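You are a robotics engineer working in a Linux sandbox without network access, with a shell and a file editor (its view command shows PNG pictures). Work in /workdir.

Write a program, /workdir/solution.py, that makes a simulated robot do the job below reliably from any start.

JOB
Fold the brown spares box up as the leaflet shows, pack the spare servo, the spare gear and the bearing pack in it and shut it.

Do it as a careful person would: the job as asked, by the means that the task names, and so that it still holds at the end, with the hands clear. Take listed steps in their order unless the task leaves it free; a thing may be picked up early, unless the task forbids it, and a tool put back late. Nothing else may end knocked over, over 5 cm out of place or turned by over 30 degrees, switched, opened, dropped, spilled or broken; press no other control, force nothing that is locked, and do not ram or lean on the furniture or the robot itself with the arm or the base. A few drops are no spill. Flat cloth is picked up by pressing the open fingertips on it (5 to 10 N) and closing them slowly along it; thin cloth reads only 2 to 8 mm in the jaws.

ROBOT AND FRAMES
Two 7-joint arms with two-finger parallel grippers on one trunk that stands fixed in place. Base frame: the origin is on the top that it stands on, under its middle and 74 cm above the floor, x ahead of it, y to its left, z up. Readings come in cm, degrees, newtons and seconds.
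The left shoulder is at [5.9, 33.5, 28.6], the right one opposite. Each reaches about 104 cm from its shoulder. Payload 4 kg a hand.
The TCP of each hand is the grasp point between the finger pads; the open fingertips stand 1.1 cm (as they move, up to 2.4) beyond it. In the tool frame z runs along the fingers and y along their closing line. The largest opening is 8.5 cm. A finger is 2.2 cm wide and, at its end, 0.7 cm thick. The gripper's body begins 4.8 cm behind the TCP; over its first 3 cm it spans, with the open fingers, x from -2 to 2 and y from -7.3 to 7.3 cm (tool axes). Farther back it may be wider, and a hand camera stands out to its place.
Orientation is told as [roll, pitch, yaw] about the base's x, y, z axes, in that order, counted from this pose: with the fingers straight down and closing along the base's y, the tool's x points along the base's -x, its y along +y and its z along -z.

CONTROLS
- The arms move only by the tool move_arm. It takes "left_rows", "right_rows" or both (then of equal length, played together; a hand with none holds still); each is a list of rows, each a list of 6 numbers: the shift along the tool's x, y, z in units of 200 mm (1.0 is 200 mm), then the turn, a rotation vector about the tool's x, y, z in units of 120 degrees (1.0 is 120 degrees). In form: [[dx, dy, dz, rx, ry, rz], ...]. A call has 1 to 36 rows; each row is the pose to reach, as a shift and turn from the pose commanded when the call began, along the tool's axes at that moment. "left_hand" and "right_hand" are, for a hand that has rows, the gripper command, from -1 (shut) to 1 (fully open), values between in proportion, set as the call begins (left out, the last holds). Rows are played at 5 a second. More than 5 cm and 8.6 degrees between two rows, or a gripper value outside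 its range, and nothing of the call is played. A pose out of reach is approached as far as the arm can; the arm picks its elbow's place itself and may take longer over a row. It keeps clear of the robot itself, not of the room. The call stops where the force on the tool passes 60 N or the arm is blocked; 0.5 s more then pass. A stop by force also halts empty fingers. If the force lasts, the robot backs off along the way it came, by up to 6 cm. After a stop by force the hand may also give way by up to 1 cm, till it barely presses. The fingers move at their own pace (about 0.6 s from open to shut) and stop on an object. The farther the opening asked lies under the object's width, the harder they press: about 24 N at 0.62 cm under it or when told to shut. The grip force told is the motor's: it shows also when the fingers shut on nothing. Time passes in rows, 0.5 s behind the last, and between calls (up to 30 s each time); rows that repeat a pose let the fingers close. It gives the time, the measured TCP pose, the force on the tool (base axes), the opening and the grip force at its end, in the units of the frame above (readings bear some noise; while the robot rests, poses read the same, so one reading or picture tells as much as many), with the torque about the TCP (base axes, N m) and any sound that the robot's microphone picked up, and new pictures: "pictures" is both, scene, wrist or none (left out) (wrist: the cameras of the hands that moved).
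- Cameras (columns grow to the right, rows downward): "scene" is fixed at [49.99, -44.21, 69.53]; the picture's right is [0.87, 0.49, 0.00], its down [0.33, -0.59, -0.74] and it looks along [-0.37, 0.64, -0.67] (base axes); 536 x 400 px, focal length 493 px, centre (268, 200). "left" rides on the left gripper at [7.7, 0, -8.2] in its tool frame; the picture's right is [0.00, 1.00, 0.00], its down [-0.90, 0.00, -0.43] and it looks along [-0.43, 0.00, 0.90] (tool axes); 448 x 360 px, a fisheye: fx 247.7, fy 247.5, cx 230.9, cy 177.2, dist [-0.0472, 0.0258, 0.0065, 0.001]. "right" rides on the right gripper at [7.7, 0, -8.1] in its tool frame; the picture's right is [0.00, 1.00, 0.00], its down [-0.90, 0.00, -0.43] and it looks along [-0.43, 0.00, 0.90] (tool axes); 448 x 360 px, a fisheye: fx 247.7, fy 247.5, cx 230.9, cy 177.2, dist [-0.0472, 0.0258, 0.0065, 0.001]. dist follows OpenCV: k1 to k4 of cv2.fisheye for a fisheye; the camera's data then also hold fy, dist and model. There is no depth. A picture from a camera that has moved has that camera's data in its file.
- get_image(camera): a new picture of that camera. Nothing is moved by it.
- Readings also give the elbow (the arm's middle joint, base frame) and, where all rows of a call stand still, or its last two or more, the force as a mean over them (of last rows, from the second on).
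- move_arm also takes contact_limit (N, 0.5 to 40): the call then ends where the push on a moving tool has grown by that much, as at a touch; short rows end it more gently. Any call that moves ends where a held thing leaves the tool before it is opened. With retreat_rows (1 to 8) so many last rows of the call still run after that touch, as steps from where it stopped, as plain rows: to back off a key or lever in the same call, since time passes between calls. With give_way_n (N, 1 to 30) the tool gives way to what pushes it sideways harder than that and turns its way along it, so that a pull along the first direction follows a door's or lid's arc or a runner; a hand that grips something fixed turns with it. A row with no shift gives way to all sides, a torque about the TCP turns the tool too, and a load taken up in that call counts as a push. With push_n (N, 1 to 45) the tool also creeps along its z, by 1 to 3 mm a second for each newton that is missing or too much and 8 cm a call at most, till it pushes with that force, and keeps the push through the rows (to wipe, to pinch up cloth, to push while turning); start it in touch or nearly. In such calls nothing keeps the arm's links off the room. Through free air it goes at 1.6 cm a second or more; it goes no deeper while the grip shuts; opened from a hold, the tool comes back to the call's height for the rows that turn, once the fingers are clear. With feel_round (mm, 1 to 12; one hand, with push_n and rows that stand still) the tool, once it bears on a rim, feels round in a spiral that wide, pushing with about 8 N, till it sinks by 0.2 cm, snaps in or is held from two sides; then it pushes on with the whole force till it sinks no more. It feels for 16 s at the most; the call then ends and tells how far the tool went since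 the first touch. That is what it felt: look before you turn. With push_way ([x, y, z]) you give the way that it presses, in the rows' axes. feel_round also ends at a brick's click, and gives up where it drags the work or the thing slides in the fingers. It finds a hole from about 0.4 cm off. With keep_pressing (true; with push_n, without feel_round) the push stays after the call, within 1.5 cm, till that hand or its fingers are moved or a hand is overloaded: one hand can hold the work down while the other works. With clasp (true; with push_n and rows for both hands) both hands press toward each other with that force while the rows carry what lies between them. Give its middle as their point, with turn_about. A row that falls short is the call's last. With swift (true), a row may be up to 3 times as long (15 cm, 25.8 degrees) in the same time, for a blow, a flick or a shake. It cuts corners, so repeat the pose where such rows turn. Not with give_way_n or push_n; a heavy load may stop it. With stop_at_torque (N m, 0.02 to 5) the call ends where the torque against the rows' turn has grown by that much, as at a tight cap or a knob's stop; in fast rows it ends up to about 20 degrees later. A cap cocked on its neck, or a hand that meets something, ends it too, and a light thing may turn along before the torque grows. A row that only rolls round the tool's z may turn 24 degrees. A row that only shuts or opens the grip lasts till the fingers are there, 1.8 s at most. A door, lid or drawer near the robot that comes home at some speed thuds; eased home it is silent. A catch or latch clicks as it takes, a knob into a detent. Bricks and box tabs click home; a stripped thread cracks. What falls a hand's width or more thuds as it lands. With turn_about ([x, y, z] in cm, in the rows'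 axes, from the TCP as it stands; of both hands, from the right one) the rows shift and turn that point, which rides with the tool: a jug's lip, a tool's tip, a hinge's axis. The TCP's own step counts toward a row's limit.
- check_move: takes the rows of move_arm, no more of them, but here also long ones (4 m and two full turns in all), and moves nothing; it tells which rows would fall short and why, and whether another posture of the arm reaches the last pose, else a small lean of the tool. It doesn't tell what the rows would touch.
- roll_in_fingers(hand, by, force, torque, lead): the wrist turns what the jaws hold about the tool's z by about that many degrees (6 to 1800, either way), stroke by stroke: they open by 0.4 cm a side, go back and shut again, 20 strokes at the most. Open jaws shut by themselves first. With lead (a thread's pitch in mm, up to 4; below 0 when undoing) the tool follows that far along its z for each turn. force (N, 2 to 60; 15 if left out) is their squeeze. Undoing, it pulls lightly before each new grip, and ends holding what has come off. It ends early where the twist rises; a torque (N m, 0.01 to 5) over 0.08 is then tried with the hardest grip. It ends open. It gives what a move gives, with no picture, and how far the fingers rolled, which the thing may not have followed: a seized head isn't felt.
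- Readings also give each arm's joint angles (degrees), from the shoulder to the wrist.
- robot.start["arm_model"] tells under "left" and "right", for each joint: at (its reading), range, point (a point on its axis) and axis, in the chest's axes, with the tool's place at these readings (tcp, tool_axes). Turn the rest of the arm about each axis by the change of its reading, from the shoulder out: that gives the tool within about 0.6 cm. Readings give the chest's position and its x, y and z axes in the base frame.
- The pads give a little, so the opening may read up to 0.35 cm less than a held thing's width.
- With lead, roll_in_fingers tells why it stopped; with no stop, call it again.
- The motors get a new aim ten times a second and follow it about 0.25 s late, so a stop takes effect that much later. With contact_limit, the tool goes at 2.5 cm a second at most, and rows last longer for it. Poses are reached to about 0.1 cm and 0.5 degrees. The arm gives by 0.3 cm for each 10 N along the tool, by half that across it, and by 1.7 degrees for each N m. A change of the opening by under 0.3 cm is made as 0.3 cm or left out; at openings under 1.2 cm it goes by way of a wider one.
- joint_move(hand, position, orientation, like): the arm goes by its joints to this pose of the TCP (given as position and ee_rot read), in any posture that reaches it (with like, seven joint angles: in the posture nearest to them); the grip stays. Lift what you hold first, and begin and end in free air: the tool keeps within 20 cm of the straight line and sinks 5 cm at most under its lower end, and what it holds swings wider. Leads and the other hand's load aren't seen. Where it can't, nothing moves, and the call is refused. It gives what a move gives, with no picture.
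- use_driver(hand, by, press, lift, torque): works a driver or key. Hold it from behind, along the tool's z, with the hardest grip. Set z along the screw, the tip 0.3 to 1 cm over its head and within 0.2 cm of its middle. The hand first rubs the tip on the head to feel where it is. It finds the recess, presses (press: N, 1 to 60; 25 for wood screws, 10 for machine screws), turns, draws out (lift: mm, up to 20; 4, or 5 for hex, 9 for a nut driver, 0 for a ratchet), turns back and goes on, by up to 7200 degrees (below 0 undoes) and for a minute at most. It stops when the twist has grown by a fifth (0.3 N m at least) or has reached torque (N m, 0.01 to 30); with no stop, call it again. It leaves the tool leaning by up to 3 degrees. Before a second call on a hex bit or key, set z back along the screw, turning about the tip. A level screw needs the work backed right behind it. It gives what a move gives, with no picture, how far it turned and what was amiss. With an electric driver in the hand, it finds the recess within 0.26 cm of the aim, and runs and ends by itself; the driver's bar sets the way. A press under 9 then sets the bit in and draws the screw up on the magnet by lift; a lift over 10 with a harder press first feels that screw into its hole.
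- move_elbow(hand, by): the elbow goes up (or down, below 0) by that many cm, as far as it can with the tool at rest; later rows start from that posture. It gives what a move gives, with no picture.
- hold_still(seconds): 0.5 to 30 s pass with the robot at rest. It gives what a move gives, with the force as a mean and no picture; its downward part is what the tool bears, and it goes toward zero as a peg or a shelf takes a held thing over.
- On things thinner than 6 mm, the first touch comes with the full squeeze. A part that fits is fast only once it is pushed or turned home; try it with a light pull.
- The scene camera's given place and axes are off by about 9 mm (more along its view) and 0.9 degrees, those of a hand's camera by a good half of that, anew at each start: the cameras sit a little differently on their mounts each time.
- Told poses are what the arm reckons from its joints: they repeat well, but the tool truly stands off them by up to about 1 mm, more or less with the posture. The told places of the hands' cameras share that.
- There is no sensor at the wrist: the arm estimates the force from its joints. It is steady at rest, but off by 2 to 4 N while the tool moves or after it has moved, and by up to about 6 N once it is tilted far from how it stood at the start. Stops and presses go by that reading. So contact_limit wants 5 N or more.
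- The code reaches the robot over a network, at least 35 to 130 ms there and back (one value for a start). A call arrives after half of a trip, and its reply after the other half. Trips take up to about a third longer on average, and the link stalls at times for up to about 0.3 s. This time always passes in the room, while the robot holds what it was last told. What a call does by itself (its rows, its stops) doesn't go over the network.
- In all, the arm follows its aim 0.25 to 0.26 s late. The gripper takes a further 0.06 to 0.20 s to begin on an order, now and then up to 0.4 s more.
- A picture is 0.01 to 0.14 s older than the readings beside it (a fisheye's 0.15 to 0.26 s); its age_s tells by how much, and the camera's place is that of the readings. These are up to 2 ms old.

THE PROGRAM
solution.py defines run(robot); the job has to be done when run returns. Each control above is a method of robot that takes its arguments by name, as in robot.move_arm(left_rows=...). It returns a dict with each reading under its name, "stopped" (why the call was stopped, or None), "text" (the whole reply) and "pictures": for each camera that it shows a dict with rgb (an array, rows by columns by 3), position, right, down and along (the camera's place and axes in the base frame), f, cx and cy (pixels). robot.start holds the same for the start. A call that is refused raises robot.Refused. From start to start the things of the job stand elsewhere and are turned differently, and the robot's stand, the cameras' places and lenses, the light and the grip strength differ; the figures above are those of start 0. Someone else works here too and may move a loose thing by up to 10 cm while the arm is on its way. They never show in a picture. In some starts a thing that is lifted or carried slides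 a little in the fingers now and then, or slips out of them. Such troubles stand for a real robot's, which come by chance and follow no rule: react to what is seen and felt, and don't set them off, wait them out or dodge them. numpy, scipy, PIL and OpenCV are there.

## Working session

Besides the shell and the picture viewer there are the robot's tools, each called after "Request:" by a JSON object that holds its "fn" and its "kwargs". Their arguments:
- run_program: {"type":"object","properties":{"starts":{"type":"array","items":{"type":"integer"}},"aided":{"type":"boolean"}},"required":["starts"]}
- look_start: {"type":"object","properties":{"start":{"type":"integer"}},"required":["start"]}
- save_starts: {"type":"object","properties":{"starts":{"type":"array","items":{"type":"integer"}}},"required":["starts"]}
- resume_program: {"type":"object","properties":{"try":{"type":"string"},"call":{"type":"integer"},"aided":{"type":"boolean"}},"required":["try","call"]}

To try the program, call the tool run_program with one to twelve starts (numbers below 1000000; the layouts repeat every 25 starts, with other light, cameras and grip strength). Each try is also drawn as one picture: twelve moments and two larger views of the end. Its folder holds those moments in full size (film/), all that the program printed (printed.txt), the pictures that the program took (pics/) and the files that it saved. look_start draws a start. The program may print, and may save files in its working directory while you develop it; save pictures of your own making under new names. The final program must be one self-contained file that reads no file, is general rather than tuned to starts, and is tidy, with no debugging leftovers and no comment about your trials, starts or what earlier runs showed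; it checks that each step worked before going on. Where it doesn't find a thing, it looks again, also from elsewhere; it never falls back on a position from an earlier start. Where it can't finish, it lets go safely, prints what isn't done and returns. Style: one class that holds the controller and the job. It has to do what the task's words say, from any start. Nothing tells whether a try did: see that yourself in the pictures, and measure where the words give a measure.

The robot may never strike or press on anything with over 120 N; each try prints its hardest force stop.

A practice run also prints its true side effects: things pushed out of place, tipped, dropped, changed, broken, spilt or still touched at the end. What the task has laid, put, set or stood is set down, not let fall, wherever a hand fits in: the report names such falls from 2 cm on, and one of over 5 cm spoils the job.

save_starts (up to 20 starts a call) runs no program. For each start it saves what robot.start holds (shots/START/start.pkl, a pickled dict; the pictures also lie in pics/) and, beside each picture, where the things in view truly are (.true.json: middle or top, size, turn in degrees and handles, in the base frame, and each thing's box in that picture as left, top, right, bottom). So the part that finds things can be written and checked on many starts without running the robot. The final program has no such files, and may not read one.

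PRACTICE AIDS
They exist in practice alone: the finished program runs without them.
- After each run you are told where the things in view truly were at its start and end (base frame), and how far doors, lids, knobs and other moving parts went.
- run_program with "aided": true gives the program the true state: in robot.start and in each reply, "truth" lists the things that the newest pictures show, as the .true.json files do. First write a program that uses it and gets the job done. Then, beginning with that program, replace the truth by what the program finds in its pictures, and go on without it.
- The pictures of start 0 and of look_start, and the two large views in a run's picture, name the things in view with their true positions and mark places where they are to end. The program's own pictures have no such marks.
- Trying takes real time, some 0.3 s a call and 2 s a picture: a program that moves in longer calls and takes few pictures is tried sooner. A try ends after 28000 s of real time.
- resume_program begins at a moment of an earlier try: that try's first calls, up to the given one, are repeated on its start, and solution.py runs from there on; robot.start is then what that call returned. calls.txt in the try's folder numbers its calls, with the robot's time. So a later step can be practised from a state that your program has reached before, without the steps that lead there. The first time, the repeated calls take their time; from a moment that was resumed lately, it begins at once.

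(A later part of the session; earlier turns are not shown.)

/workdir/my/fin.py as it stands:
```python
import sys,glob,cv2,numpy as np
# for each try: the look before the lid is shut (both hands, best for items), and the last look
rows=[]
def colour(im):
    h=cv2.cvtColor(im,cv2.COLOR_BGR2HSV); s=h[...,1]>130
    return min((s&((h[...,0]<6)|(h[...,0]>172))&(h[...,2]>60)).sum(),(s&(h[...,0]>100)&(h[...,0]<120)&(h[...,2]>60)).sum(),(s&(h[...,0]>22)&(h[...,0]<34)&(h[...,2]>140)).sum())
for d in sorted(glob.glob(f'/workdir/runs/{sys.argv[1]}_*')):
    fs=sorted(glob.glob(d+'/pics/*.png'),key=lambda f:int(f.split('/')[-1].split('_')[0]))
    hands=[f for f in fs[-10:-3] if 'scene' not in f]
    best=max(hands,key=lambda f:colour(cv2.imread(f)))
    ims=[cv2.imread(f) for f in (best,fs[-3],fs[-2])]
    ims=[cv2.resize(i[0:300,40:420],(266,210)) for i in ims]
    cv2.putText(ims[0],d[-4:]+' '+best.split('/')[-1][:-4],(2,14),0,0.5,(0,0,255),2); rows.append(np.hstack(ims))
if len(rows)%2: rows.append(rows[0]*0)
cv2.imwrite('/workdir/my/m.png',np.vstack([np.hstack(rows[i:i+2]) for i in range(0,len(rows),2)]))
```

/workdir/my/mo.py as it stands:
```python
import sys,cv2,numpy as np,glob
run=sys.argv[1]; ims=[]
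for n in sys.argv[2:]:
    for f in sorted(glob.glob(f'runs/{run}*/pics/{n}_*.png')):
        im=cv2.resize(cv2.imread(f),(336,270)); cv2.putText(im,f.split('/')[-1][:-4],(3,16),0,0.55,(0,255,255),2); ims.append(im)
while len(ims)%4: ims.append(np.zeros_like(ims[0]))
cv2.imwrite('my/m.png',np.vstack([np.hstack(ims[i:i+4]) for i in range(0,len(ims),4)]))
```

View /workdir/my/m.png

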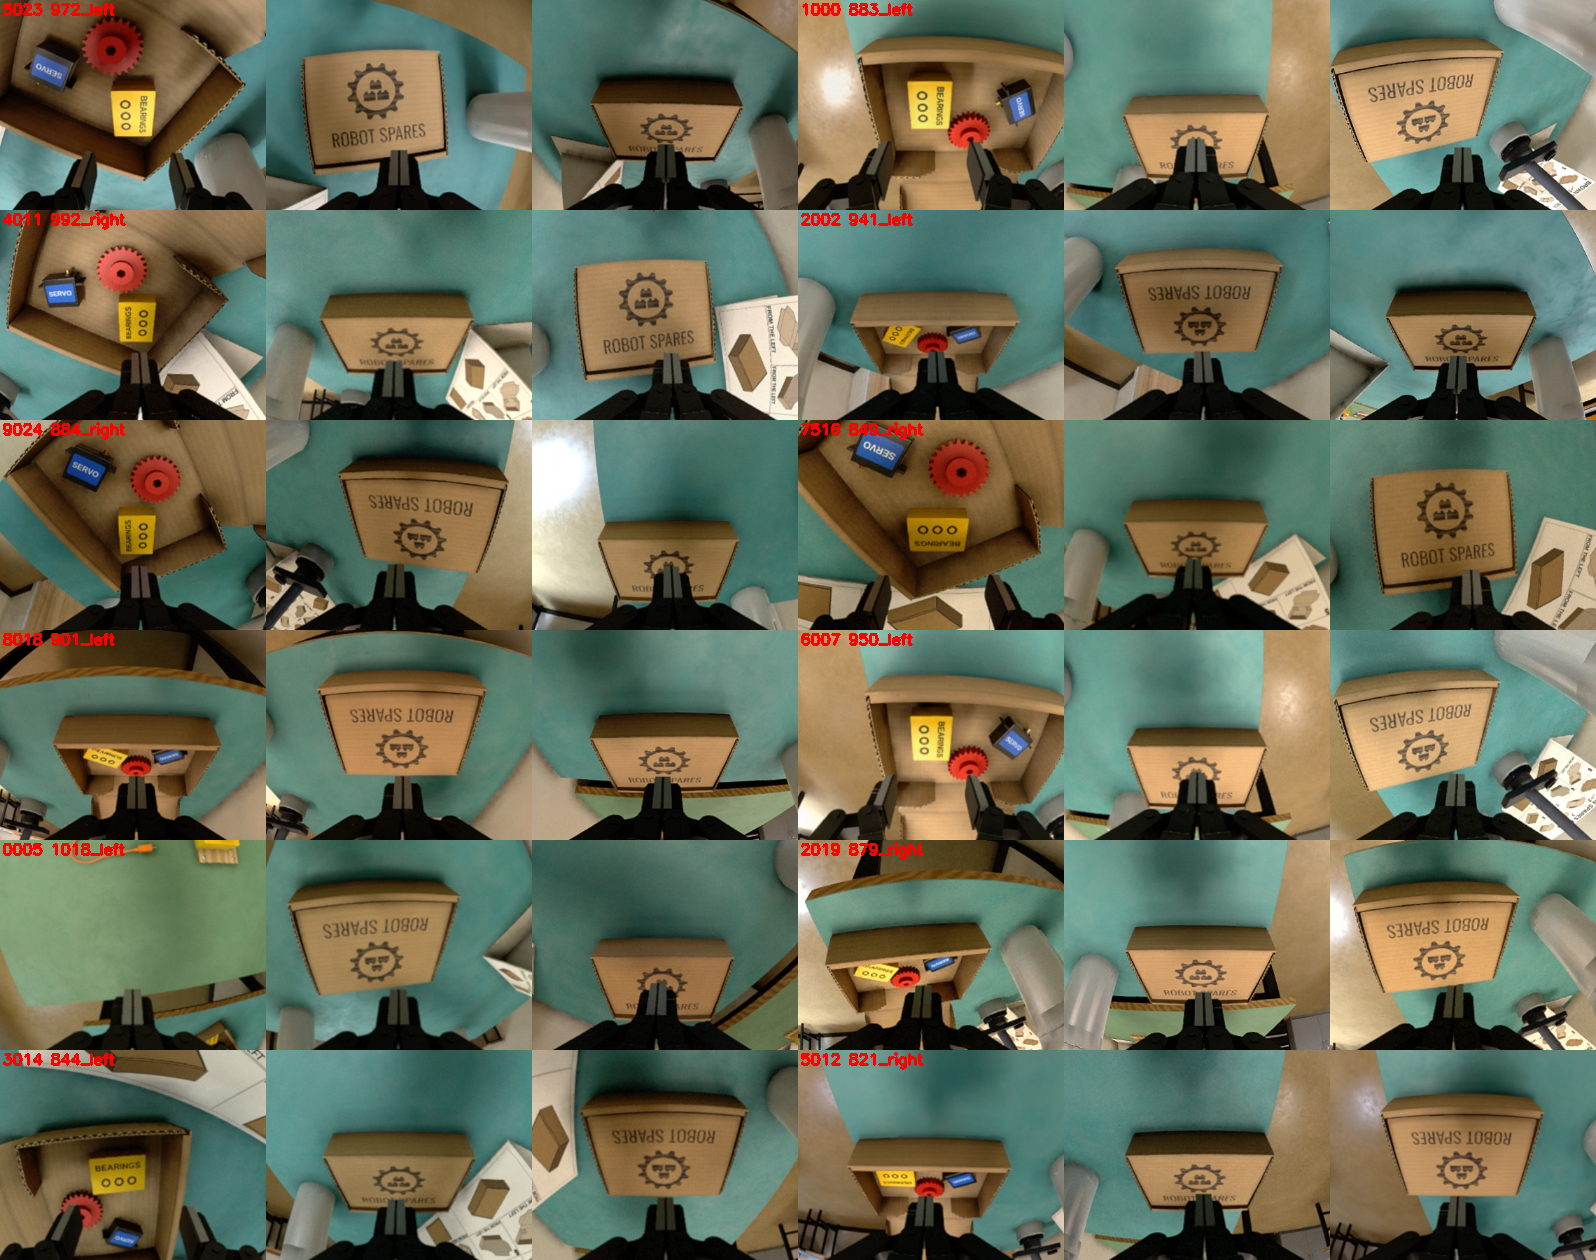

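```bash
cd /workdir && ls runs/149_start720005/pics/*.png | sed 's/.*\///' | sort -n | tail -14 | tr '\n' ' '; python my/mo.py runs/149_start720005 $(ls runs/149_start720005/pics/*.png | sed 's/.*\///' | sort -n | tail -12 | head -9 | cut -d_ -f1)
```

```text
995_scene.png 1000_right.png 1014_left.png 1015_right.png 1016_scene.png 1018_left.png 1019_right.png 1020_scene.png 1031_left.png 1032_right.png 1033_scene.png 1054_left.png 1055_right.png 1056_scene.png Traceback (most recent call last):
  File "/workdir/my/mo.py", line 7, in <module>
    cv2.imwrite('my/m.png',np.vstack([np.hstack(ims[i:i+4]) for i in range(0,len(ims),4)]))
                           ~~~~~~~~~^^^^^^^^^^^^^^^^^^^^^^^^^^^^^^^^^^^^^^^^^^^^^^^^^^^^^^
    return _nx.concatenate(arrs, 0, dtype=dtype, casting=casting)
           ~~~~~~~~~~~~~~~^^^^^^^^^^^^^^^^^^^^^^^^^^^^^^^^^^^^^^^
ValueError: need at least one array to concatenate
```

View /workdir/my/m.png

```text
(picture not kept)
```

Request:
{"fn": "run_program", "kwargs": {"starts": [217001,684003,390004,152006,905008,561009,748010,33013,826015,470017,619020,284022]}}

```text
start 217001: the program ran to its end; ended at 1592 s after 897 calls; force stops 0; side effects: none; picture: runs/150_start217001/film.png
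truly, at the start (base frame, cm): brown spares box middle [15.4, -15.1, 0.2], turned 167.0 degrees; spare servo middle [4.7, 15.0, 1.0], turned 163.0 degrees; brown spares box inside top [15.4, -15.2, 0.3], turned 167.0 degrees; spare gear middle [18.8, 12.7, 1.0], turned 46.0 degrees; bearing pack middle [18.5, -58.9, 1.1], turned -152.0 degrees; box leaflet middle [46.6, -17.8, 13.3], turned -85.0 degrees; brown spares box left front ear middle [29.4, -7.7, 0.2], turned to -0.0 degrees (shut 90.0, open 0.0); brown spares box left side middle [27.2, -17.7, 0.2], turned to 0.0 degrees (shut 90.0, open 0.0); brown spares box inner wall middle [18.8, 0.1, 0.2], turned to 0.0 degrees (shut 90.0, open 0.0); brown spares box wall top middle [18.2, -2.6, 0.2], turned to -0.0 degrees (shut 90.0, open 0.0); brown spares box front wall middle [17.6, -5.2, 0.2], turned to -0.0 degrees (shut 90.0, open 0.0); brown spares box left back ear middle [25.0, -27.5, 0.2], turned to 0.0 degrees (shut 90.0, open 0.0); brown spares box right front ear middle [5.9, -2.4, 0.2], turned to -0.0 degrees (shut 90.0, open 0.0); brown spares box back wall middle [13.2, -24.9, 0.2], turned to -0.0 degrees (shut 90.0, open 0.0); brown spares box left lid wing middle [21.8, -36.9, 0.2], turned to 0.0 degrees (shut 90.0, open 0.0); brown spares box right side middle [3.6, -12.4, 0.2], turned to 0.0 degrees (shut 90.0, open 0.0)
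truly, at the end (base frame, cm): brown spares box inside top [26.0, 25.8, 0.3], turned -42.0 degrees; box leaflet middle [46.6, -17.8, 13.3], turned -85.0 degrees
truly, parts that move: brown spares box left front ear turns from 90 (shut) to 0 (open) degrees: -0 at the start, -9.7 to 157.3 on the way, 89.6 at the end; brown spares box left side turns from 90 (shut) to 0 (open) degrees: 0 at the start, 0 to 139.2 on the way, 89.6 at the end; brown spares box inner wall turns from 90 (shut) to 0 (open) degrees: 0 at the start, 0 to 124.5 on the way, 93.2 at the end; brown spares box wall top turns from 90 (shut) to 0 (open) degrees: -0 at the start, -2 to 90.5 on the way, 86.7 at the end; brown spares box front wall turns from 90 (shut) to 0 (open) degrees: -0 at the start, -0.3 to 91.2 on the way, 89.4 at the end; brown spares box left back ear turns from 90 (shut) to 0 (open) degrees: 0 at the start, -9.7 to 154.6 on the way, 89.5 at the end; brown spares box right front ear turns from 90 (shut) to 0 (open) degrees: -0 at the start, -11 to 157.7 on the way, 89.6 at the end; brown spares box back wall turns from 90 (shut) to 0 (open) degrees: -0 at the start, -0.3 to 90.5 on the way, 87.5 at the end
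The box is folded, packed and shut.

start 684003: the program ran to its end; ended at 1575 s after 907 calls; force stops 0; side effects: none; picture: runs/150_start684003/film.png
truly, at the start (base frame, cm): brown spares box middle [16.5, 6.3, 0.2], turned -8.0 degrees; spare servo middle [6.4, -21.7, 1.0], turned -10.0 degrees; brown spares box inside top [16.6, 6.5, 0.3], turned -8.0 degrees; spare gear middle [18.0, -19.4, 1.0], turned -59.0 degrees; bearing pack middle [18.7, 55.1, 1.1], turned -132.0 degrees; brown spares box right side middle [28.5, 4.6, 0.2], turned to 0.0 degrees (shut 90.0, open 0.0); brown spares box right front ear middle [27.0, -5.5, 0.2], turned to -0.0 degrees (shut 90.0, open 0.0); brown spares box right back ear middle [29.8, 14.5, 0.2], turned to 0.0 degrees (shut 90.0, open 0.0); brown spares box front wall middle [15.1, -3.7, 0.2], turned to -0.0 degrees (shut 90.0, open 0.0); brown spares box wall top middle [14.7, -6.4, 0.2], turned to -0.0 degrees (shut 90.0, open 0.0); brown spares box inner wall middle [14.4, -9.1, 0.2], turned to 0.0 degrees (shut 90.0, open 0.0); brown spares box back wall middle [17.9, 16.3, 0.2], turned to -0.0 degrees (shut 90.0, open 0.0); brown spares box right lid wing middle [30.2, 24.5, 0.2], turned to 0.0 degrees (shut 90.0, open 0.0); brown spares box lid middle [19.3, 25.7, 0.2], turned to 0.0 degrees (shut 90.0, open 0.0)
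truly, at the end (base frame, cm): brown spares box inside top [22.9, -19.5, 0.3], turned -8.0 degrees
truly, parts that move: brown spares box right side turns from 90 (shut) to 0 (open) degrees: 0 at the start, 0 to 142.3 on the way, 89.8 at the end; brown spares box right front ear turns from 90 (shut) to 0 (open) degrees: -0 at the start, -17.6 to 158.8 on the way, 89.6 at the end; brown spares box right back ear turns from 90 (shut) to 0 (open) degrees: 0 at the start, -17.6 to 160.2 on the way, 89.4 at the end; brown spares box front wall turns from 90 (shut) to 0 (open) degrees: -0 at the start, -0 to 91.2 on the way, 89.5 at the end; brown spares box wall top turns from 90 (shut) to 0 (open) degrees: -0 at the start, -1.6 to 89.8 on the way, 85.7 at the end; brown spares box inner wall turns from 90 (shut) to 0 (open) degrees: 0 at the start, 0 to 125.2 on the way, 94.1 at the end; brown spares box back wall turns from 90 (shut) to 0 (open) degrees: -0 at the start, -0.1 to 90.7 on the way, 87.5 at the end; brown spares box right lid wing turns from 90 (shut) to 0 (open) degrees: 0 at the start, 0 to 160.5 on the way, 95.3 at the end
The box is folded, packed and shut.

start 390004: the program ran to its end; ended at 1615 s after 918 calls; force stops 0; side effects: none; picture: runs/150_start390004/film.png
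truly, at the start (base frame, cm): brown spares box middle [24.6, -30.2, 0.2], turned -15.0 degrees; spare servo middle [23.5, -64.4, 1.0], turned 106.0 degrees; brown spares box inside top [24.6, -30.0, 0.3], turned -15.0 degrees; spare gear middle [-0.6, -61.9, 1.0], turned 177.0 degrees; bearing pack middle [29.8, 9.6, 1.1], turned -143.0 degrees; brown spares box lid flap middle [31.9, -2.4, 0.2], turned to 0.0 degrees (shut 90.0, open 0.0); brown spares box right lid wing middle [40.3, -13.7, 0.2], turned to 0.0 degrees (shut 90.0, open 0.0); brown spares box lid middle [29.6, -11.2, 0.2], turned to -0.0 degrees (shut 90.0, open 0.0); brown spares box left lid wing middle [19.0, -8.1, 0.2], turned to 0.0 degrees (shut 90.0, open 0.0); brown spares box back wall middle [27.2, -20.4, 0.2], turned to -0.0 degrees (shut 90.0, open 0.0); brown spares box right back ear middle [38.8, -23.5, 0.2], turned to 0.0 degrees (shut 90.0, open 0.0); brown spares box left back ear middle [15.5, -17.4, 0.2], turned to 0.0 degrees (shut 90.0, open 0.0); brown spares box right side middle [36.3, -33.2, 0.2], turned to 0.0 degrees (shut 90.0, open 0.0); brown spares box right front ear middle [33.7, -43.1, 0.2], turned to -0.0 degrees (shut 90.0, open 0.0); brown spares box left side middle [12.9, -27.1, 0.2], turned to 0.0 degrees (shut 90.0, open 0.0); brown spares box inner wall middle [20.7, -45.2, 0.2], turned to -0.0 degrees (shut 90.0, open 0.0)
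truly, at the end (base frame, cm): 
truly, parts that move: brown spares box lid flap turns from 90 (shut) to 0 (open) degrees: 0 at the start, 0 to 97 on the way, 83.7 at the end; brown spares box right lid wing turns from 90 (shut) to 0 (open) degrees: 0 at the start, 0 to 162.1 on the way, 96.3 at the end; brown spares box lid turns from 90 (shut) to 0 (open) degrees: -0 at the start, -0.5 to 95.1 on the way, 95.1 at the end; brown spares box left lid wing turns from 90 (shut) to 0 (open) degrees: 0 at the start, 0 to 160.3 on the way, 95.3 at the end; brown spares box back wall turns from 90 (shut) to 0 (open) degrees: -0 at the start, -0.1 to 90.6 on the way, 87.6 at the end; brown spares box right back ear turns from 90 (shut) to 0 (open) degrees: 0 at the start, -17.1 to 158.2 on the way, 89.4 at the end; brown spares box left back ear turns from 90 (shut) to 0 (open) degrees: 0 at the start, -7.6 to 157.7 on the way, 89.4 at the end; brown spares box right side turns from 90 (shut) to 0 (open) degrees: 0 at the start, 0 to 142.2 on the way, 89.7 at the end
The box is folded, packed and shut.

start 152006: the program ran to its end; ended at 1553 s after 877 calls; force stops 0; side effects: none; picture: runs/150_start152006/film.png
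truly, at the start (base frame, cm): brown spares box middle [8.8, -17.6, 0.2], turned 168.0 degrees; spare servo middle [24.5, 16.8, 1.0], turned 75.0 degrees; brown spares box inside top [8.8, -17.8, 0.3], turned 168.0 degrees; spare gear middle [7.3, 9.0, 1.0], turned -72.0 degrees; bearing pack middle [21.6, -44.3, 1.1], turned -123.0 degrees; box leaflet middle [43.7, -11.5, 13.3], turned -75.0 degrees; brown spares box left front ear middle [22.8, -10.2, 0.2], turned to -0.0 degrees (shut 90.0, open 0.0); brown spares box left lid wing middle [15.4, -39.5, 0.2], turned to 0.0 degrees (shut 90.0, open 0.0)
truly, at the end (base frame, cm): brown spares box middle [24.1, 24.7, 0.2], turned -43.0 degrees; brown spares box inside top [24.2, 24.8, 0.3], turned -43.0 degrees; box leaflet middle [43.7, -11.5, 13.3], turned -75.0 degrees
truly, parts that move: brown spares box left front ear turns from 90 (shut) to 0 (open) degrees: -0 at the start, -19.2 to 158.7 on the way, 89.6 at the end; brown spares box left lid wing turns from 90 (shut) to 0 (open) degrees: 0 at the start, 0 to 158.4 on the way, 93.9 at the end; brown spares box inner wall turns from 90 (shut) to 0 (open) degrees: 0 at the start, 0 to 125.1 on the way, 95.5 at the end; brown spares box wall top turns from 90 (shut) to 0 (open) degrees: -0 at the start, -0.8 to 89.7 on the way, 84.8 at the end; brown spares box front wall turns from 90 (shut) to 0 (open) degrees: -0 at the start, -0 to 91.2 on the way, 89.5 at the end; brown spares box right front ear turns from 90 (shut) to 0 (open) degrees: -0 at the start, -16.4 to 155 on the way, 89.6 at the end; brown spares box left side turns from 90 (shut) to 0 (open) degrees: 0 at the start, 0 to 142.9 on the way, 89.7 at the end; brown spares box right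 side turns from 90 (shut) to 0 (open) degrees: 0 at the start, 0 to 142 on the way, 89.7 at the end
The box is folded, packed and shut.

start 905008: the program ran to its end; ended at 1527 s after 865 calls; force stops 0; side effects: none; picture: runs/150_start905008/film.png
truly, at the start (base frame, cm): brown spares box middle [25.0, 13.7, 0.2], turned 1.0 degrees; spare servo middle [29.3, -24.5, 1.0], turned -69.0 degrees; brown spares box inside top [25.0, 13.9, 0.3], turned 1.0 degrees; spare gear middle [24.6, -12.7, 1.0], turned 172.0 degrees; bearing pack middle [21.1, 67.6, 1.1], turned -98.0 degrees; brown spares box right lid wing middle [35.5, 33.9, 0.2], turned to 0.0 degrees (shut 90.0, open 0.0); brown spares box right front ear middle [37.3, 3.8, 0.2], turned to -0.0 degrees (shut 90.0, open 0.0); brown spares box right back ear middle [36.8, 24.0, 0.2], turned to 0.0 degrees (shut 90.0, open 0.0); brown spares box wall top middle [25.3, 0.9, 0.2], turned to -0.0 degrees (shut 90.0, open 0.0); brown spares box front wall middle [25.2, 3.6, 0.2], turned to -0.0 degrees (shut 90.0, open 0.0); brown spares box lid flap middle [24.3, 42.4, 0.2], turned to 0.0 degrees (shut 90.0, open 0.0); brown spares box right side middle [37.0, 14.0, 0.2], turned to 0.0 degrees (shut 90.0, open 0.0); brown spares box inner wall middle [25.4, -1.8, 0.2], turned to 0.0 degrees (shut 90.0, open 0.0); brown spares box lid middle [24.5, 33.3, 0.2], turned to 0.0 degrees (shut 90.0, open 0.0); brown spares box back wall middle [24.7, 23.8, 0.2], turned to -0.0 degrees (shut 90.0, open 0.0); brown spares box left front ear middle [13.2, 3.2, 0.2], turned to -0.0 degrees (shut 90.0, open 0.0)
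truly, at the end (base frame, cm): 
truly, parts that move: brown spares box right lid wing turns from 90 (shut) to 0 (open) degrees: 0 at the start, 0 to 160.1 on the way, 94.8 at the end; brown spares box right front ear turns from 90 (shut) to 0 (open) degrees: -0 at the start, -16.4 to 161.4 on the way, 89.6 at the end; brown spares box right back ear turns from 90 (shut) to 0 (open) degrees: 0 at the start, -16.3 to 156.1 on the way, 89.4 at the end; brown spares box wall top turns from 90 (shut) to 0 (open) degrees: -0 at the start, -2.1 to 89.9 on the way, 85.3 at the end; brown spares box front wall turns from 90 (shut) to 0 (open) degrees: -0 at the start, -0.6 to 92 on the way, 89.5 at the end; brown spares box lid flap turns from 90 (shut) to 0 (open) degrees: 0 at the start, 0 to 97.7 on the way, 83.8 at the end; brown spares box right side turns from 90 (shut) to 0 (open) degrees: 0 at the start, 0 to 141.9 on the way, 89.8 at the end; brown spares box inner wall turns from 90 (shut) to 0 (open) degrees: 0 at the start, 0 to 126.3 on the way, 94.8 at the end
The box is folded, packed and shut.

start 561009: the program ran to its end; ended at 1408 s after 766 calls; force stops 0; side effects: none; picture: runs/150_start561009/film.png
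truly, at the start (base frame, cm): brown spares box middle [26.1, -26.3, 0.2], turned -20.0 degrees; spare servo middle [26.2, -51.5, 1.0], turned 91.0 degrees; brown spares box inside top [26.2, -26.2, 0.3], turned -20.0 degrees; spare gear middle [21.9, -61.0, 1.0], turned 47.0 degrees; bearing pack middle [8.9, 15.2, 1.1], turned -118.0 degrees; brown spares box right lid wing middle [43.2, -11.2, 0.2], turned to 0.0 degrees (shut 90.0, open 0.0); brown spares box lid flap middle [35.8, 0.7, 0.2], turned to 0.0 degrees (shut 90.0, open 0.0); brown spares box lid middle [32.7, -7.8, 0.2], turned to 0.0 degrees (shut 90.0, open 0.0); brown spares box right front ear middle [34.0, -40.0, 0.2], turned to -0.0 degrees (shut 90.0, open 0.0); brown spares box right back ear middle [40.8, -20.9, 0.2], turned to 0.0 degrees (shut 90.0, open 0.0); brown spares box right side middle [37.5, -30.4, 0.2], turned to 0.0 degrees (shut 90.0, open 0.0); brown spares box back wall middle [29.5, -16.8, 0.2], turned to -0.0 degrees (shut 90.0, open 0.0); brown spares box inner wall middle [20.9, -40.9, 0.2], turned to 0.0 degrees (shut 90.0, open 0.0); brown spares box left lid wing middle [22.4, -3.8, 0.2], turned to 0.0 degrees (shut 90.0, open 0.0); brown spares box wall top middle [21.8, -38.4, 0.2], turned to -0.0 degrees (shut 90.0, open 0.0); brown spares box front wall middle [22.7, -35.8, 0.2], turned to -0.0 degrees (shut 90.0, open 0.0)
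truly, at the end (base frame, cm): 
truly, parts that move: brown spares box right lid wing turns from 90 (shut) to 0 (open) degrees: 0 at the start, 0 to 162 on the way, 96.2 at the end; brown spares box lid flap turns from 90 (shut) to 0 (open) degrees: 0 at the start, 0 to 97.3 on the way, 84 at the end; brown spares box lid turns from 90 (shut) to 0 (open) degrees: 0 at the start, -0.3 to 95.1 on the way, 95.1 at the end; brown spares box right front ear turns from 90 (shut) to 0 (open) degrees: -0 at the start, -13.4 to 157.4 on the way, 89.6 at the end; brown spares box right back ear turns from 90 (shut) to 0 (open) degrees: 0 at the start, -13.3 to 157.8 on the way, 89.4 at the end; brown spares box right side turns from 90 (shut) to 0 (open) degrees: 0 at the start, 0 to 140.9 on the way, 89.8 at the end; brown spares box back wall turns from 90 (shut) to 0 (open) degrees: -0 at the start, -0.2 to 90.7 on the way, 87.6 at the end; brown spares box inner wall turns from 90 (shut) to 0 (open) degrees: 0 at the start, 0 to 125.8 on the way, 93.6 at the end
The box is folded, packed and shut.

start 748010: the program ran to its end; ended at 1516 s after 823 calls; force stops 0; side effects: none; picture: runs/150_start748010/film.png
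truly, at the start (base frame, cm): brown spares box middle [5.9, -13.8, 0.2], turned -178.0 degrees; spare servo middle [0.0, 17.6, 1.0], turned 65.0 degrees; brown spares box inside top [5.9, -14.0, 0.3], turned -178.0 degrees; spare gear middle [9.7, 23.5, 1.0], turned 166.0 degrees; bearing pack middle [20.2, -61.3, 1.1], turned -19.0 degrees; box leaflet middle [39.0, -23.3, 13.3], turned -107.0 degrees; brown spares box left front ear middle [17.6, -3.2, 0.2], turned to -0.0 degrees (shut 90.0, open 0.0); brown spares box left side middle [18.0, -13.5, 0.2], turned to 0.0 degrees (shut 90.0, open 0.0); brown spares box left lid wing middle [17.6, -33.4, 0.2], turned to 0.0 degrees (shut 90.0, open 0.0); brown spares box left back ear middle [18.3, -23.5, 0.2], turned to 0.0 degrees (shut 90.0, open 0.0); brown spares box wall top middle [5.5, -1.0, 0.2], turned to -0.0 degrees (shut 90.0, open 0.0); brown spares box front wall middle [5.6, -3.8, 0.2], turned to -0.0 degrees (shut 90.0, open 0.0)
truly, at the end (base frame, cm): brown spares box middle [37.9, 26.0, 0.2], turned 137.0 degrees; spare servo middle [-1.1, 26.0, 1.0], turned 61.0 degrees; brown spares box inside top [37.8, 25.9, 0.3], turned 137.0 degrees; spare gear middle [22.0, -50.1, 1.0], turned 165.0 degrees; bearing pack middle [20.2, -61.3, 1.1], turned -19.0 degrees; brown spares box inner wall middle [41.4, 29.6, 7.0], turned to 43.3 degrees (shut 90.0, open 0.0); brown spares box wall top middle [42.7, 31.1, 5.3], turned to 4.2 degrees (shut 90.0, open 0.0); brown spares box front wall middle [43.0, 31.3, 2.6], turned to 97.1 degrees (shut 90.0, open 0.0); brown spares box left front ear middle [52.6, 25.2, 2.9], turned to 44.6 degrees (shut 90.0, open 0.0); brown spares box left side middle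 [46.6, 17.8, 1.0], turned to 19.4 degrees (shut 90.0, open 0.0); brown spares box left back ear middle [41.0, 13.1, 3.5], turned to 90.6 degrees (shut 90.0, open 0.0); brown spares box right front ear middle [36.2, 40.5, 2.9], turned to 44.8 degrees (shut 90.0, open 0.0); brown spares box right side middle [29.2, 34.1, 1.0], turned to 19.3 degrees (shut 90.0, open 0.0); brown spares box right back ear middle [24.9, 28.2, 3.5], turned to 90.4 degrees (shut 90.0, open 0.0); brown spares box back wall middle [31.0, 18.6, 0.2], turned to 0.0 degrees (shut 90.0, open 0.0); brown spares box lid middle [24.5, 11.7, 0.2], turned to -0.0 degrees (shut 90.0, open 0.0)
truly, parts that move: brown spares box left front ear turns from 90 (shut) to 0 (open) degrees: -0 at the start, -9.6 to 158 on the way, 44.6 at the end; brown spares box left side turns from 90 (shut) to 0 (open) degrees: 0 at the start, 0 to 139.1 on the way, 19.4 at the end; brown spares box left lid wing turns from 90 (shut) to 0 (open) degrees: 0 at the start, 0 to 0.1 on the way, 0.1 at the end; brown spares box left back ear turns from 90 (shut) to 0 (open) degrees: 0 at the start, -9.5 to 153 on the way, 90.6 at the end; brown spares box wall top turns from 90 (shut) to 0 (open) degrees: -0 at the start, -0.5 to 17.1 on the way, 4.2 at the end; brown spares box front wall turns from 90 (shut) to 0 (open) degrees: -0 at the start, -0 to 143.3 on the way, 97.1 at the end; brown spares box inner wall turns from 90 (shut) to 0 (open) degrees: 0 at the start, 0 to 121.3 on the way, 43.3 at the end; brown spares box right front ear turns from 90 (shut) to 0 (open) degrees: -0 at the start, -6.5 to 156.8 on the way, 44.8 at the end
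Stopped: the wall top did not stay folded.  Not done: fold the wall top, fold the lid flap, fold the back wall, fold the right lid wing, fold the left lid wing, fold the lid, pack the spare servo, pack the spare gear, pack the bearing pack.

start 33013: the program ran to its end; ended at 1579 s after 893 calls; force stops 0; side effects: none; picture: runs/150_start33013/film.png
truly, at the start (base frame, cm): brown spares box middle [13.6, 16.5, 0.2], turned -3.0 degrees; spare servo middle [25.2, -4.2, 1.0], turned 153.0 degrees; brown spares box inside top [13.6, 16.6, 0.3], turned -3.0 degrees; spare gear middle [12.9, -13.5, 1.0], turned -72.0 degrees; bearing pack middle [3.9, 61.7, 1.1], turned 139.0 degrees; brown spares box right front ear middle [25.2, 5.7, 0.2], turned to -0.0 degrees (shut 90.0, open 0.0); brown spares box right side middle [25.6, 15.9, 0.2], turned to 0.0 degrees (shut 90.0, open 0.0); brown spares box right back ear middle [26.0, 25.9, 0.2], turned to 0.0 degrees (shut 90.0, open 0.0); brown spares box front wall middle [13.1, 6.4, 0.2], turned to -0.0 degrees (shut 90.0, open 0.0); brown spares box wall top middle [13.0, 3.7, 0.2], turned to -0.0 degrees (shut 90.0, open 0.0); brown spares box inner wall middle [12.9, 1.0, 0.2], turned to 0.0 degrees (shut 90.0, open 0.0); brown spares box back wall middle [14.0, 26.5, 0.2], turned to -0.0 degrees (shut 90.0, open 0.0); brown spares box right lid wing middle [25.5, 35.9, 0.2], turned to 0.0 degrees (shut 90.0, open 0.0); brown spares box lid flap middle [14.8, 45.2, 0.2], turned to 0.0 degrees (shut 90.0, open 0.0); brown spares box left front ear middle [1.1, 6.8, 0.2], turned to -0.0 degrees (shut 90.0, open 0.0); brown spares box lid middle [14.4, 36.1, 0.2], turned to 0.0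 degrees (shut 90.0, open 0.0)
truly, at the end (base frame, cm): brown spares box inside top [24.4, 38.6, 0.3], turned -2.0 degrees
truly, parts that move: brown spares box right front ear turns from 90 (shut) to 0 (open) degrees: -0 at the start, -14.2 to 157.2 on the way, 89.6 at the end; brown spares box right side turns from 90 (shut) to 0 (open) degrees: 0 at the start, 0 to 141.3 on the way, 89.7 at the end; brown spares box right back ear turns from 90 (shut) to 0 (open) degrees: 0 at the start, -14.2 to 153 on the way, 89.4 at the end; brown spares box front wall turns from 90 (shut) to 0 (open) degrees: -0 at the start, -0 to 91.8 on the way, 89.5 at the end; brown spares box wall top turns from 90 (shut) to 0 (open) degrees: -0 at the start, -0.4 to 90.2 on the way, 84.9 at the end; brown spares box inner wall turns from 90 (shut) to 0 (open) degrees: 0 at the start, 0 to 125.8 on the way, 95.6 at the end; brown spares box back wall turns from 90 (shut) to 0 (open) degrees: -0 at the start, -0.5 to 90.6 on the way, 87.5 at the end; brown spares box right lid wing turns from 90 (shut) to 0 (open) degrees: 0 at the start, 0 to 157.9 on the way, 93.6 at the end
The box is folded, packed and shut.

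start 826015: the program ran to its end; ended at 1623 s after 953 calls; force stops 0; side effects: none; picture: runs/150_start826015/film.png
truly, at the start (base frame, cm): brown spares box middle [17.2, -12.7, 0.2], turned 21.0 degrees; spare servo middle [17.1, -41.4, 1.0], turned 6.0 degrees; brown spares box inside top [17.2, -12.5, 0.3], turned 21.0 degrees; spare gear middle [24.8, -49.9, 1.0], turned 98.0 degrees; bearing pack middle [24.4, 26.4, 1.1], turned 161.0 degrees; brown spares box right front ear middle [32.2, -17.9, 0.2], turned to -0.0 degrees (shut 90.0, open 0.0); brown spares box right side middle [28.5, -8.4, 0.2], turned to 0.0 degrees (shut 90.0, open 0.0); brown spares box right back ear middle [24.9, 1.0, 0.2], turned to 0.0 degrees (shut 90.0, open 0.0); brown spares box front wall middle [20.9, -22.1, 0.2], turned to -0.0 degrees (shut 90.0, open 0.0); brown spares box wall top middle [21.8, -24.7, 0.2], turned to -0.0 degrees (shut 90.0, open 0.0); brown spares box inner wall middle [22.8, -27.2, 0.2], turned to 0.0 degrees (shut 90.0, open 0.0); brown spares box right lid wing middle [20.4, 9.9, 0.2], turned to 0.0 degrees (shut 90.0, open 0.0); brown spares box back wall middle [13.6, -3.3, 0.2], turned to -0.0 degrees (shut 90.0, open 0.0)
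truly, at the end (base frame, cm): 
truly, parts that move: brown spares box right front ear turns from 90 (shut) to 0 (open) degrees: -0 at the start, -9.7 to 164.9 on the way, 89.6 at the end; brown spares box right side turns from 90 (shut) to 0 (open) degrees: 0 at the start, 0 to 139.2 on the way, 90.1 at the end; brown spares box right back ear turns from 90 (shut) to 0 (open) degrees: 0 at the start, -9.7 to 152.5 on the way, 89.4 at the end; brown spares box front wall turns from 90 (shut) to 0 (open) degrees: -0 at the start, -0 to 91.3 on the way, 89.5 at the end; brown spares box wall top turns from 90 (shut) to 0 (open) degrees: -0 at the start, -2.1 to 90.1 on the way, 86.1 at the end; brown spares box inner wall turns from 90 (shut) to 0 (open) degrees: 0 at the start, 0 to 124.9 on the way, 93.9 at the end; brown spares box right lid wing turns from 90 (shut) to 0 (open) degrees: 0 at the start, 0 to 160.3 on the way, 95.3 at the end; brown spares box back wall turns from 90 (shut) to 0 (open) degrees: -0 at the start, -0.1 to 90.5 on the way, 87.5 at the end
The box is folded, packed and shut.

start 470017: the program ran to its end; ended at 1641 s after 917 calls; force stops 0; side effects: none; picture: runs/150_start470017/film.png
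truly, at the start (base frame, cm): brown spares box middle [24.3, -27.3, 0.2], turned -21.0 degrees; spare servo middle [27.9, -55.9, 1.0], turned 52.0 degrees; brown spares box inside top [24.4, -27.2, 0.3], turned -21.0 degrees; spare gear middle [15.7, -67.7, 1.0], turned 92.0 degrees; bearing pack middle [15.6, 24.1, 1.1], turned 143.0 degrees; brown spares box right front ear middle [31.8, -41.3, 0.2], turned to -0.0 degrees (shut 90.0, open 0.0); brown spares box right lid wing middle [41.9, -12.8, 0.2], turned to 0.0 degrees (shut 90.0, open 0.0); brown spares box right side middle [35.6, -31.7, 0.2], turned to 0.0 degrees (shut 90.0, open 0.0); brown spares box lid flap middle [34.8, -0.6, 0.2], turned to 0.0 degrees (shut 90.0, open 0.0); brown spares box right back ear middle [39.2, -22.4, 0.2], turned to 0.0 degrees (shut 90.0, open 0.0); brown spares box lid middle [31.5, -9.1, 0.2], turned to -0.0 degrees (shut 90.0, open 0.0); brown spares box inner wall middle [18.7, -41.8, 0.2], turned to -0.0 degrees (shut 90.0, open 0.0); brown spares box wall top middle [19.7, -39.3, 0.2], turned to -0.0 degrees (shut 90.0, open 0.0); brown spares box front wall middle [20.6, -36.7, 0.2], turned to -0.0 degrees (shut 90.0, open 0.0); brown spares box back wall middle [28.0, -18.0, 0.2], turned to -0.0 degrees (shut 90.0, open 0.0); brown spares box left lid wing middle [21.3, -4.8, 0.2], turned to 0.0 degrees (shut 90.0, open 0.0)
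truly, at the end (base frame, cm): brown spares box middle [27.9, 18.8, 0.2], turned -172.0 degrees
truly, parts that move: brown spares box right front ear turns from 90 (shut) to 0 (open) degrees: -0 at the start, -12.7 to 161.8 on the way, 89.6 at the end; brown spares box right lid wing turns from 90 (shut) to 0 (open) degrees: 0 at the start, 0 to 159.5 on the way, 94.6 at the end; brown spares box right side turns from 90 (shut) to 0 (open) degrees: 0 at the start, 0 to 140.6 on the way, 89.7 at the end; brown spares box lid flap turns from 90 (shut) to 0 (open) degrees: 0 at the start, 0 to 97.8 on the way, 84.4 at the end; brown spares box right back ear turns from 90 (shut) to 0 (open) degrees: 0 at the start, -12.7 to 157.3 on the way, 89.4 at the end; brown spares box lid turns from 90 (shut) to 0 (open) degrees: -0 at the start, -0.8 to 94.7 on the way, 94.7 at the end; brown spares box inner wall turns from 90 (shut) to 0 (open) degrees: -0 at the start, -0 to 125.5 on the way, 94 at the end; brown spares box wall top turns from 90 (shut) to 0 (open) degrees: -0 at the start, -2.1 to 89.9 on the way, 85.6 at the end
The box is folded, packed and shut.

start 619020: the program ran to its end; ended at 1573 s after 896 calls; force stops 0; side effects: none; picture: runs/150_start619020/film.png
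truly, at the start (base frame, cm): brown spares box middle [12.4, -14.9, 0.2], turned 177.0 degrees; spare servo middle [15.3, 21.7, 1.0], turned 127.0 degrees; brown spares box inside top [12.4, -15.1, 0.3], turned 177.0 degrees; spare gear middle [1.0, 9.4, 1.0], turned 35.0 degrees; bearing pack middle [16.9, -56.8, 1.1], turned 1.0 degrees; box leaflet middle [41.6, -22.0, 13.3], turned -103.0 degrees; brown spares box left front ear middle [25.1, -5.4, 0.2], turned to -0.0 degrees (shut 90.0, open 0.0); brown spares box left side middle [24.5, -15.6, 0.2], turned to 0.0 degrees (shut 90.0, open 0.0); brown spares box wall top middle [13.2, -2.2, 0.2], turned to -0.0 degrees (shut 90.0, open 0.0); brown spares box front wall middle [13.0, -4.9, 0.2], turned to -0.0 degrees (shut 90.0, open 0.0); brown spares box inner wall middle [13.3, 0.5, 0.2], turned to 0.0 degrees (shut 90.0, open 0.0); brown spares box left back ear middle [23.9, -25.6, 0.2], turned to 0.0 degrees (shut 90.0, open 0.0); brown spares box left lid wing middle [22.3, -35.5, 0.2], turned to 0.0 degrees (shut 90.0, open 0.0); brown spares box lid flap middle [10.8, -43.6, 0.2], turned to 0.0 degrees (shut 90.0, open 0.0); brown spares box back wall middle [11.9, -25.0, 0.2], turned to -0.0 degrees (shut 90.0, open 0.0)
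truly, at the end (base frame, cm): brown spares box inside top [32.1, 33.0, 0.3], turned 177.0 degrees; box leaflet middle [41.6, -22.0, 13.3], turned -103.0 degrees
truly, parts that move: brown spares box left front ear turns from 90 (shut) to 0 (open) degrees: -0 at the start, -10.2 to 157.2 on the way, 89.6 at the end; brown spares box left side turns from 90 (shut) to 0 (open) degrees: 0 at the start, 0 to 139.4 on the way, 89.8 at the end; brown spares box wall top turns from 90 (shut) to 0 (open) degrees: -0 at the start, -0 to 91.2 on the way, 87 at the end; brown spares box front wall turns from 90 (shut) to 0 (open) degrees: -0 at the start, -1 to 92.6 on the way, 89.4 at the end; brown spares box inner wall turns from 90 (shut) to 0 (open) degrees: 0 at the start, -3 to 125.4 on the way, 92.5 at the end; brown spares box left back ear turns from 90 (shut) to 0 (open) degrees: 0 at the start, -10.2 to 155.5 on the way, 89.4 at the end; brown spares box left lid wing turns from 90 (shut) to 0 (open) degrees: 0 at the start, 0 to 158.1 on the way, 93.8 at the end; brown spares box lid flap turns from 90 (shut) to 0 (open) degrees: 0 at the start, 0 to 104.6 on the way, 84.4 at the end
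The box is folded, packed and shut.

start 284022: the program ran to its end; ended at 1464 s after 821 calls; force stops 0; side effects: none; picture: runs/150_start284022/film.png
truly, at the start (base frame, cm): brown spares box middle [25.5, -21.3, 0.2], turned 12.0 degrees; spare servo middle [25.2, -60.3, 1.0], turned 97.0 degrees; brown spares box inside top [25.4, -21.1, 0.3], turned 12.0 degrees; spare gear middle [26.5, -52.2, 1.0], turned 30.0 degrees; bearing pack middle [26.1, 18.0, 1.1], turned -119.0 degrees; brown spares box right back ear middle [35.2, -9.0, 0.2], turned to 0.0 degrees (shut 90.0, open 0.0); brown spares box right lid wing middle [32.1, 0.5, 0.2], turned to 0.0 degrees (shut 90.0, open 0.0); brown spares box right side middle [37.3, -18.8, 0.2], turned to 0.0 degrees (shut 90.0, open 0.0); brown spares box back wall middle [23.4, -11.4, 0.2], turned to -0.0 degrees (shut 90.0, open 0.0); brown spares box lid middle [21.4, -2.1, 0.2], turned to 0.0 degrees (shut 90.0, open 0.0); brown spares box lid flap middle [19.5, 6.8, 0.2], turned to 0.0 degrees (shut 90.0, open 0.0); brown spares box right front ear middle [39.4, -28.8, 0.2], turned to -0.0 degrees (shut 90.0, open 0.0); brown spares box left lid wing middle [10.6, -4.1, 0.2], turned to 0.0 degrees (shut 90.0, open 0.0); brown spares box left back ear middle [11.6, -14.0, 0.2], turned to 0.0 degrees (shut 90.0, open 0.0); brown spares box front wall middle [27.5, -31.1, 0.2], turned to -0.0 degrees (shut 90.0, open 0.0); brown spares box left side middle [13.6, -23.8, 0.2], turned to 0.0 degrees (shut 90.0, open 0.0)
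truly, at the end (base frame, cm): brown spares box middle [31.2, -33.2, 0.2], turned -4.0 degrees; brown spares box inside top [31.2, -33.1, 0.3], turned -4.0 degrees
truly, parts that move: brown spares box right back ear turns from 90 (shut) to 0 (open) degrees: 0 at the start, -19.3 to 158 on the way, 89.4 at the end; brown spares box right lid wing turns from 90 (shut) to 0 (open) degrees: 0 at the start, 0 to 160.2 on the way, 95 at the end; brown spares box right side turns from 90 (shut) to 0 (open) degrees: 0 at the start, 0 to 143 on the way, 90 at the end; brown spares box back wall turns from 90 (shut) to 0 (open) degrees: -0 at the start, -0.1 to 90.6 on the way, 87.5 at the end; brown spares box lid turns from 90 (shut) to 0 (open) degrees: 0 at the start, -0.5 to 94.7 on the way, 94.7 at the end; brown spares box lid flap turns from 90 (shut) to 0 (open) degrees: 0 at the start, 0 to 96.2 on the way, 83.5 at the end; brown spares box right front ear turns from 90 (shut) to 0 (open) degrees: -0 at the start, -19.3 to 159.1 on the way, 89.6 at the end; brown spares box left lid wing turns from 90 (shut) to 0 (open) degrees: 0 at the start, 0 to 160.2 on the way, 95 at the end
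The box is folded, packed and shut.
```

```bash
cd /workdir && python my/fin.py 150 && cp my/m.png my/m150.png; cat my/mo.py; grep -l "Warning\|Traceback" runs/150_*/printed.txt; ls runs/150_start748010/pics/*.png | sed 's/.*\///;s/.png//' | sort -n | tr '\n' ' ' | cut -c1-2500; python my/mo.py 149_start720005 1000 1014 1015 1019 1031 1032 1054 1055
```

```text
import sys,cv2,numpy as np,glob
run=sys.argv[1]; ims=[]
for n in sys.argv[2:]:
    for f in sorted(glob.glob(f'runs/{run}*/pics/{n}_*.png')):
        im=cv2.resize(cv2.imread(f),(336,270)); cv2.putText(im,f.split('/')[-1][:-4],(3,16),0,0.55,(0,255,255),2); ims.append(im)
while len(ims)%4: ims.append(np.zeros_like(ims[0]))
cv2.imwrite('my/m.png',np.vstack([np.hstack(ims[i:i+4]) for i in range(0,len(ims),4)]))
000_left 000_right 000_scene 005_left 006_right 012_left 013_right 014_scene 027_right 037_left 038_right 039_scene 047_right 060_right 077_left 078_right 079_scene 087_left 088_right 089_scene 098_left 099_right 100_scene 106_left 113_left 121_left 132_right 137_right 144_right 146_scene 154_left 155_right 156_scene 185_left 186_right 187_scene 196_left 197_right 198_scene 207_left 208_right 209_scene 218_left 219_right 220_scene 246_left 247_right 248_scene 260_left 261_right 262_scene 280_left 281_right 282_scene 290_left 291_right 292_scene 310_left 311_right 312_scene 324_left 325_right 326_scene 345_left 346_right 347_scene 354_left 355_right 356_scene 374_left 375_right 376_scene 386_left 387_right 388_scene 414_left 415_right 416_scene 426_left 427_right 428_scene 447_left 448_right 449_scene 459_left 460_right 461_scene 495_left 496_right 497_scene 506_right 511_right 513_scene 523_left 524_right 525_scene 556_left 557_right 558_scene 566_right 571_right 573_scene 582_left 583_right 584_scene 614_left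 615_right 616_scene 625_right 630_right 632_scene 643_left 644_right 645_scene 676_left 677_right 678_scene 688_right 692_right 694_scene 701_left 702_right 703_scene 711_left 712_right 713_scene 722_left 723_right 724_scene 755_left 756_right 757_scene 766_right 771_right 773_scene 782_left 783_right 784_scene 792_left 793_right 794_scene 805_left 806_right 807_scene 838_left 839_right 840_scene 849_right 854_right 856_scene 
```

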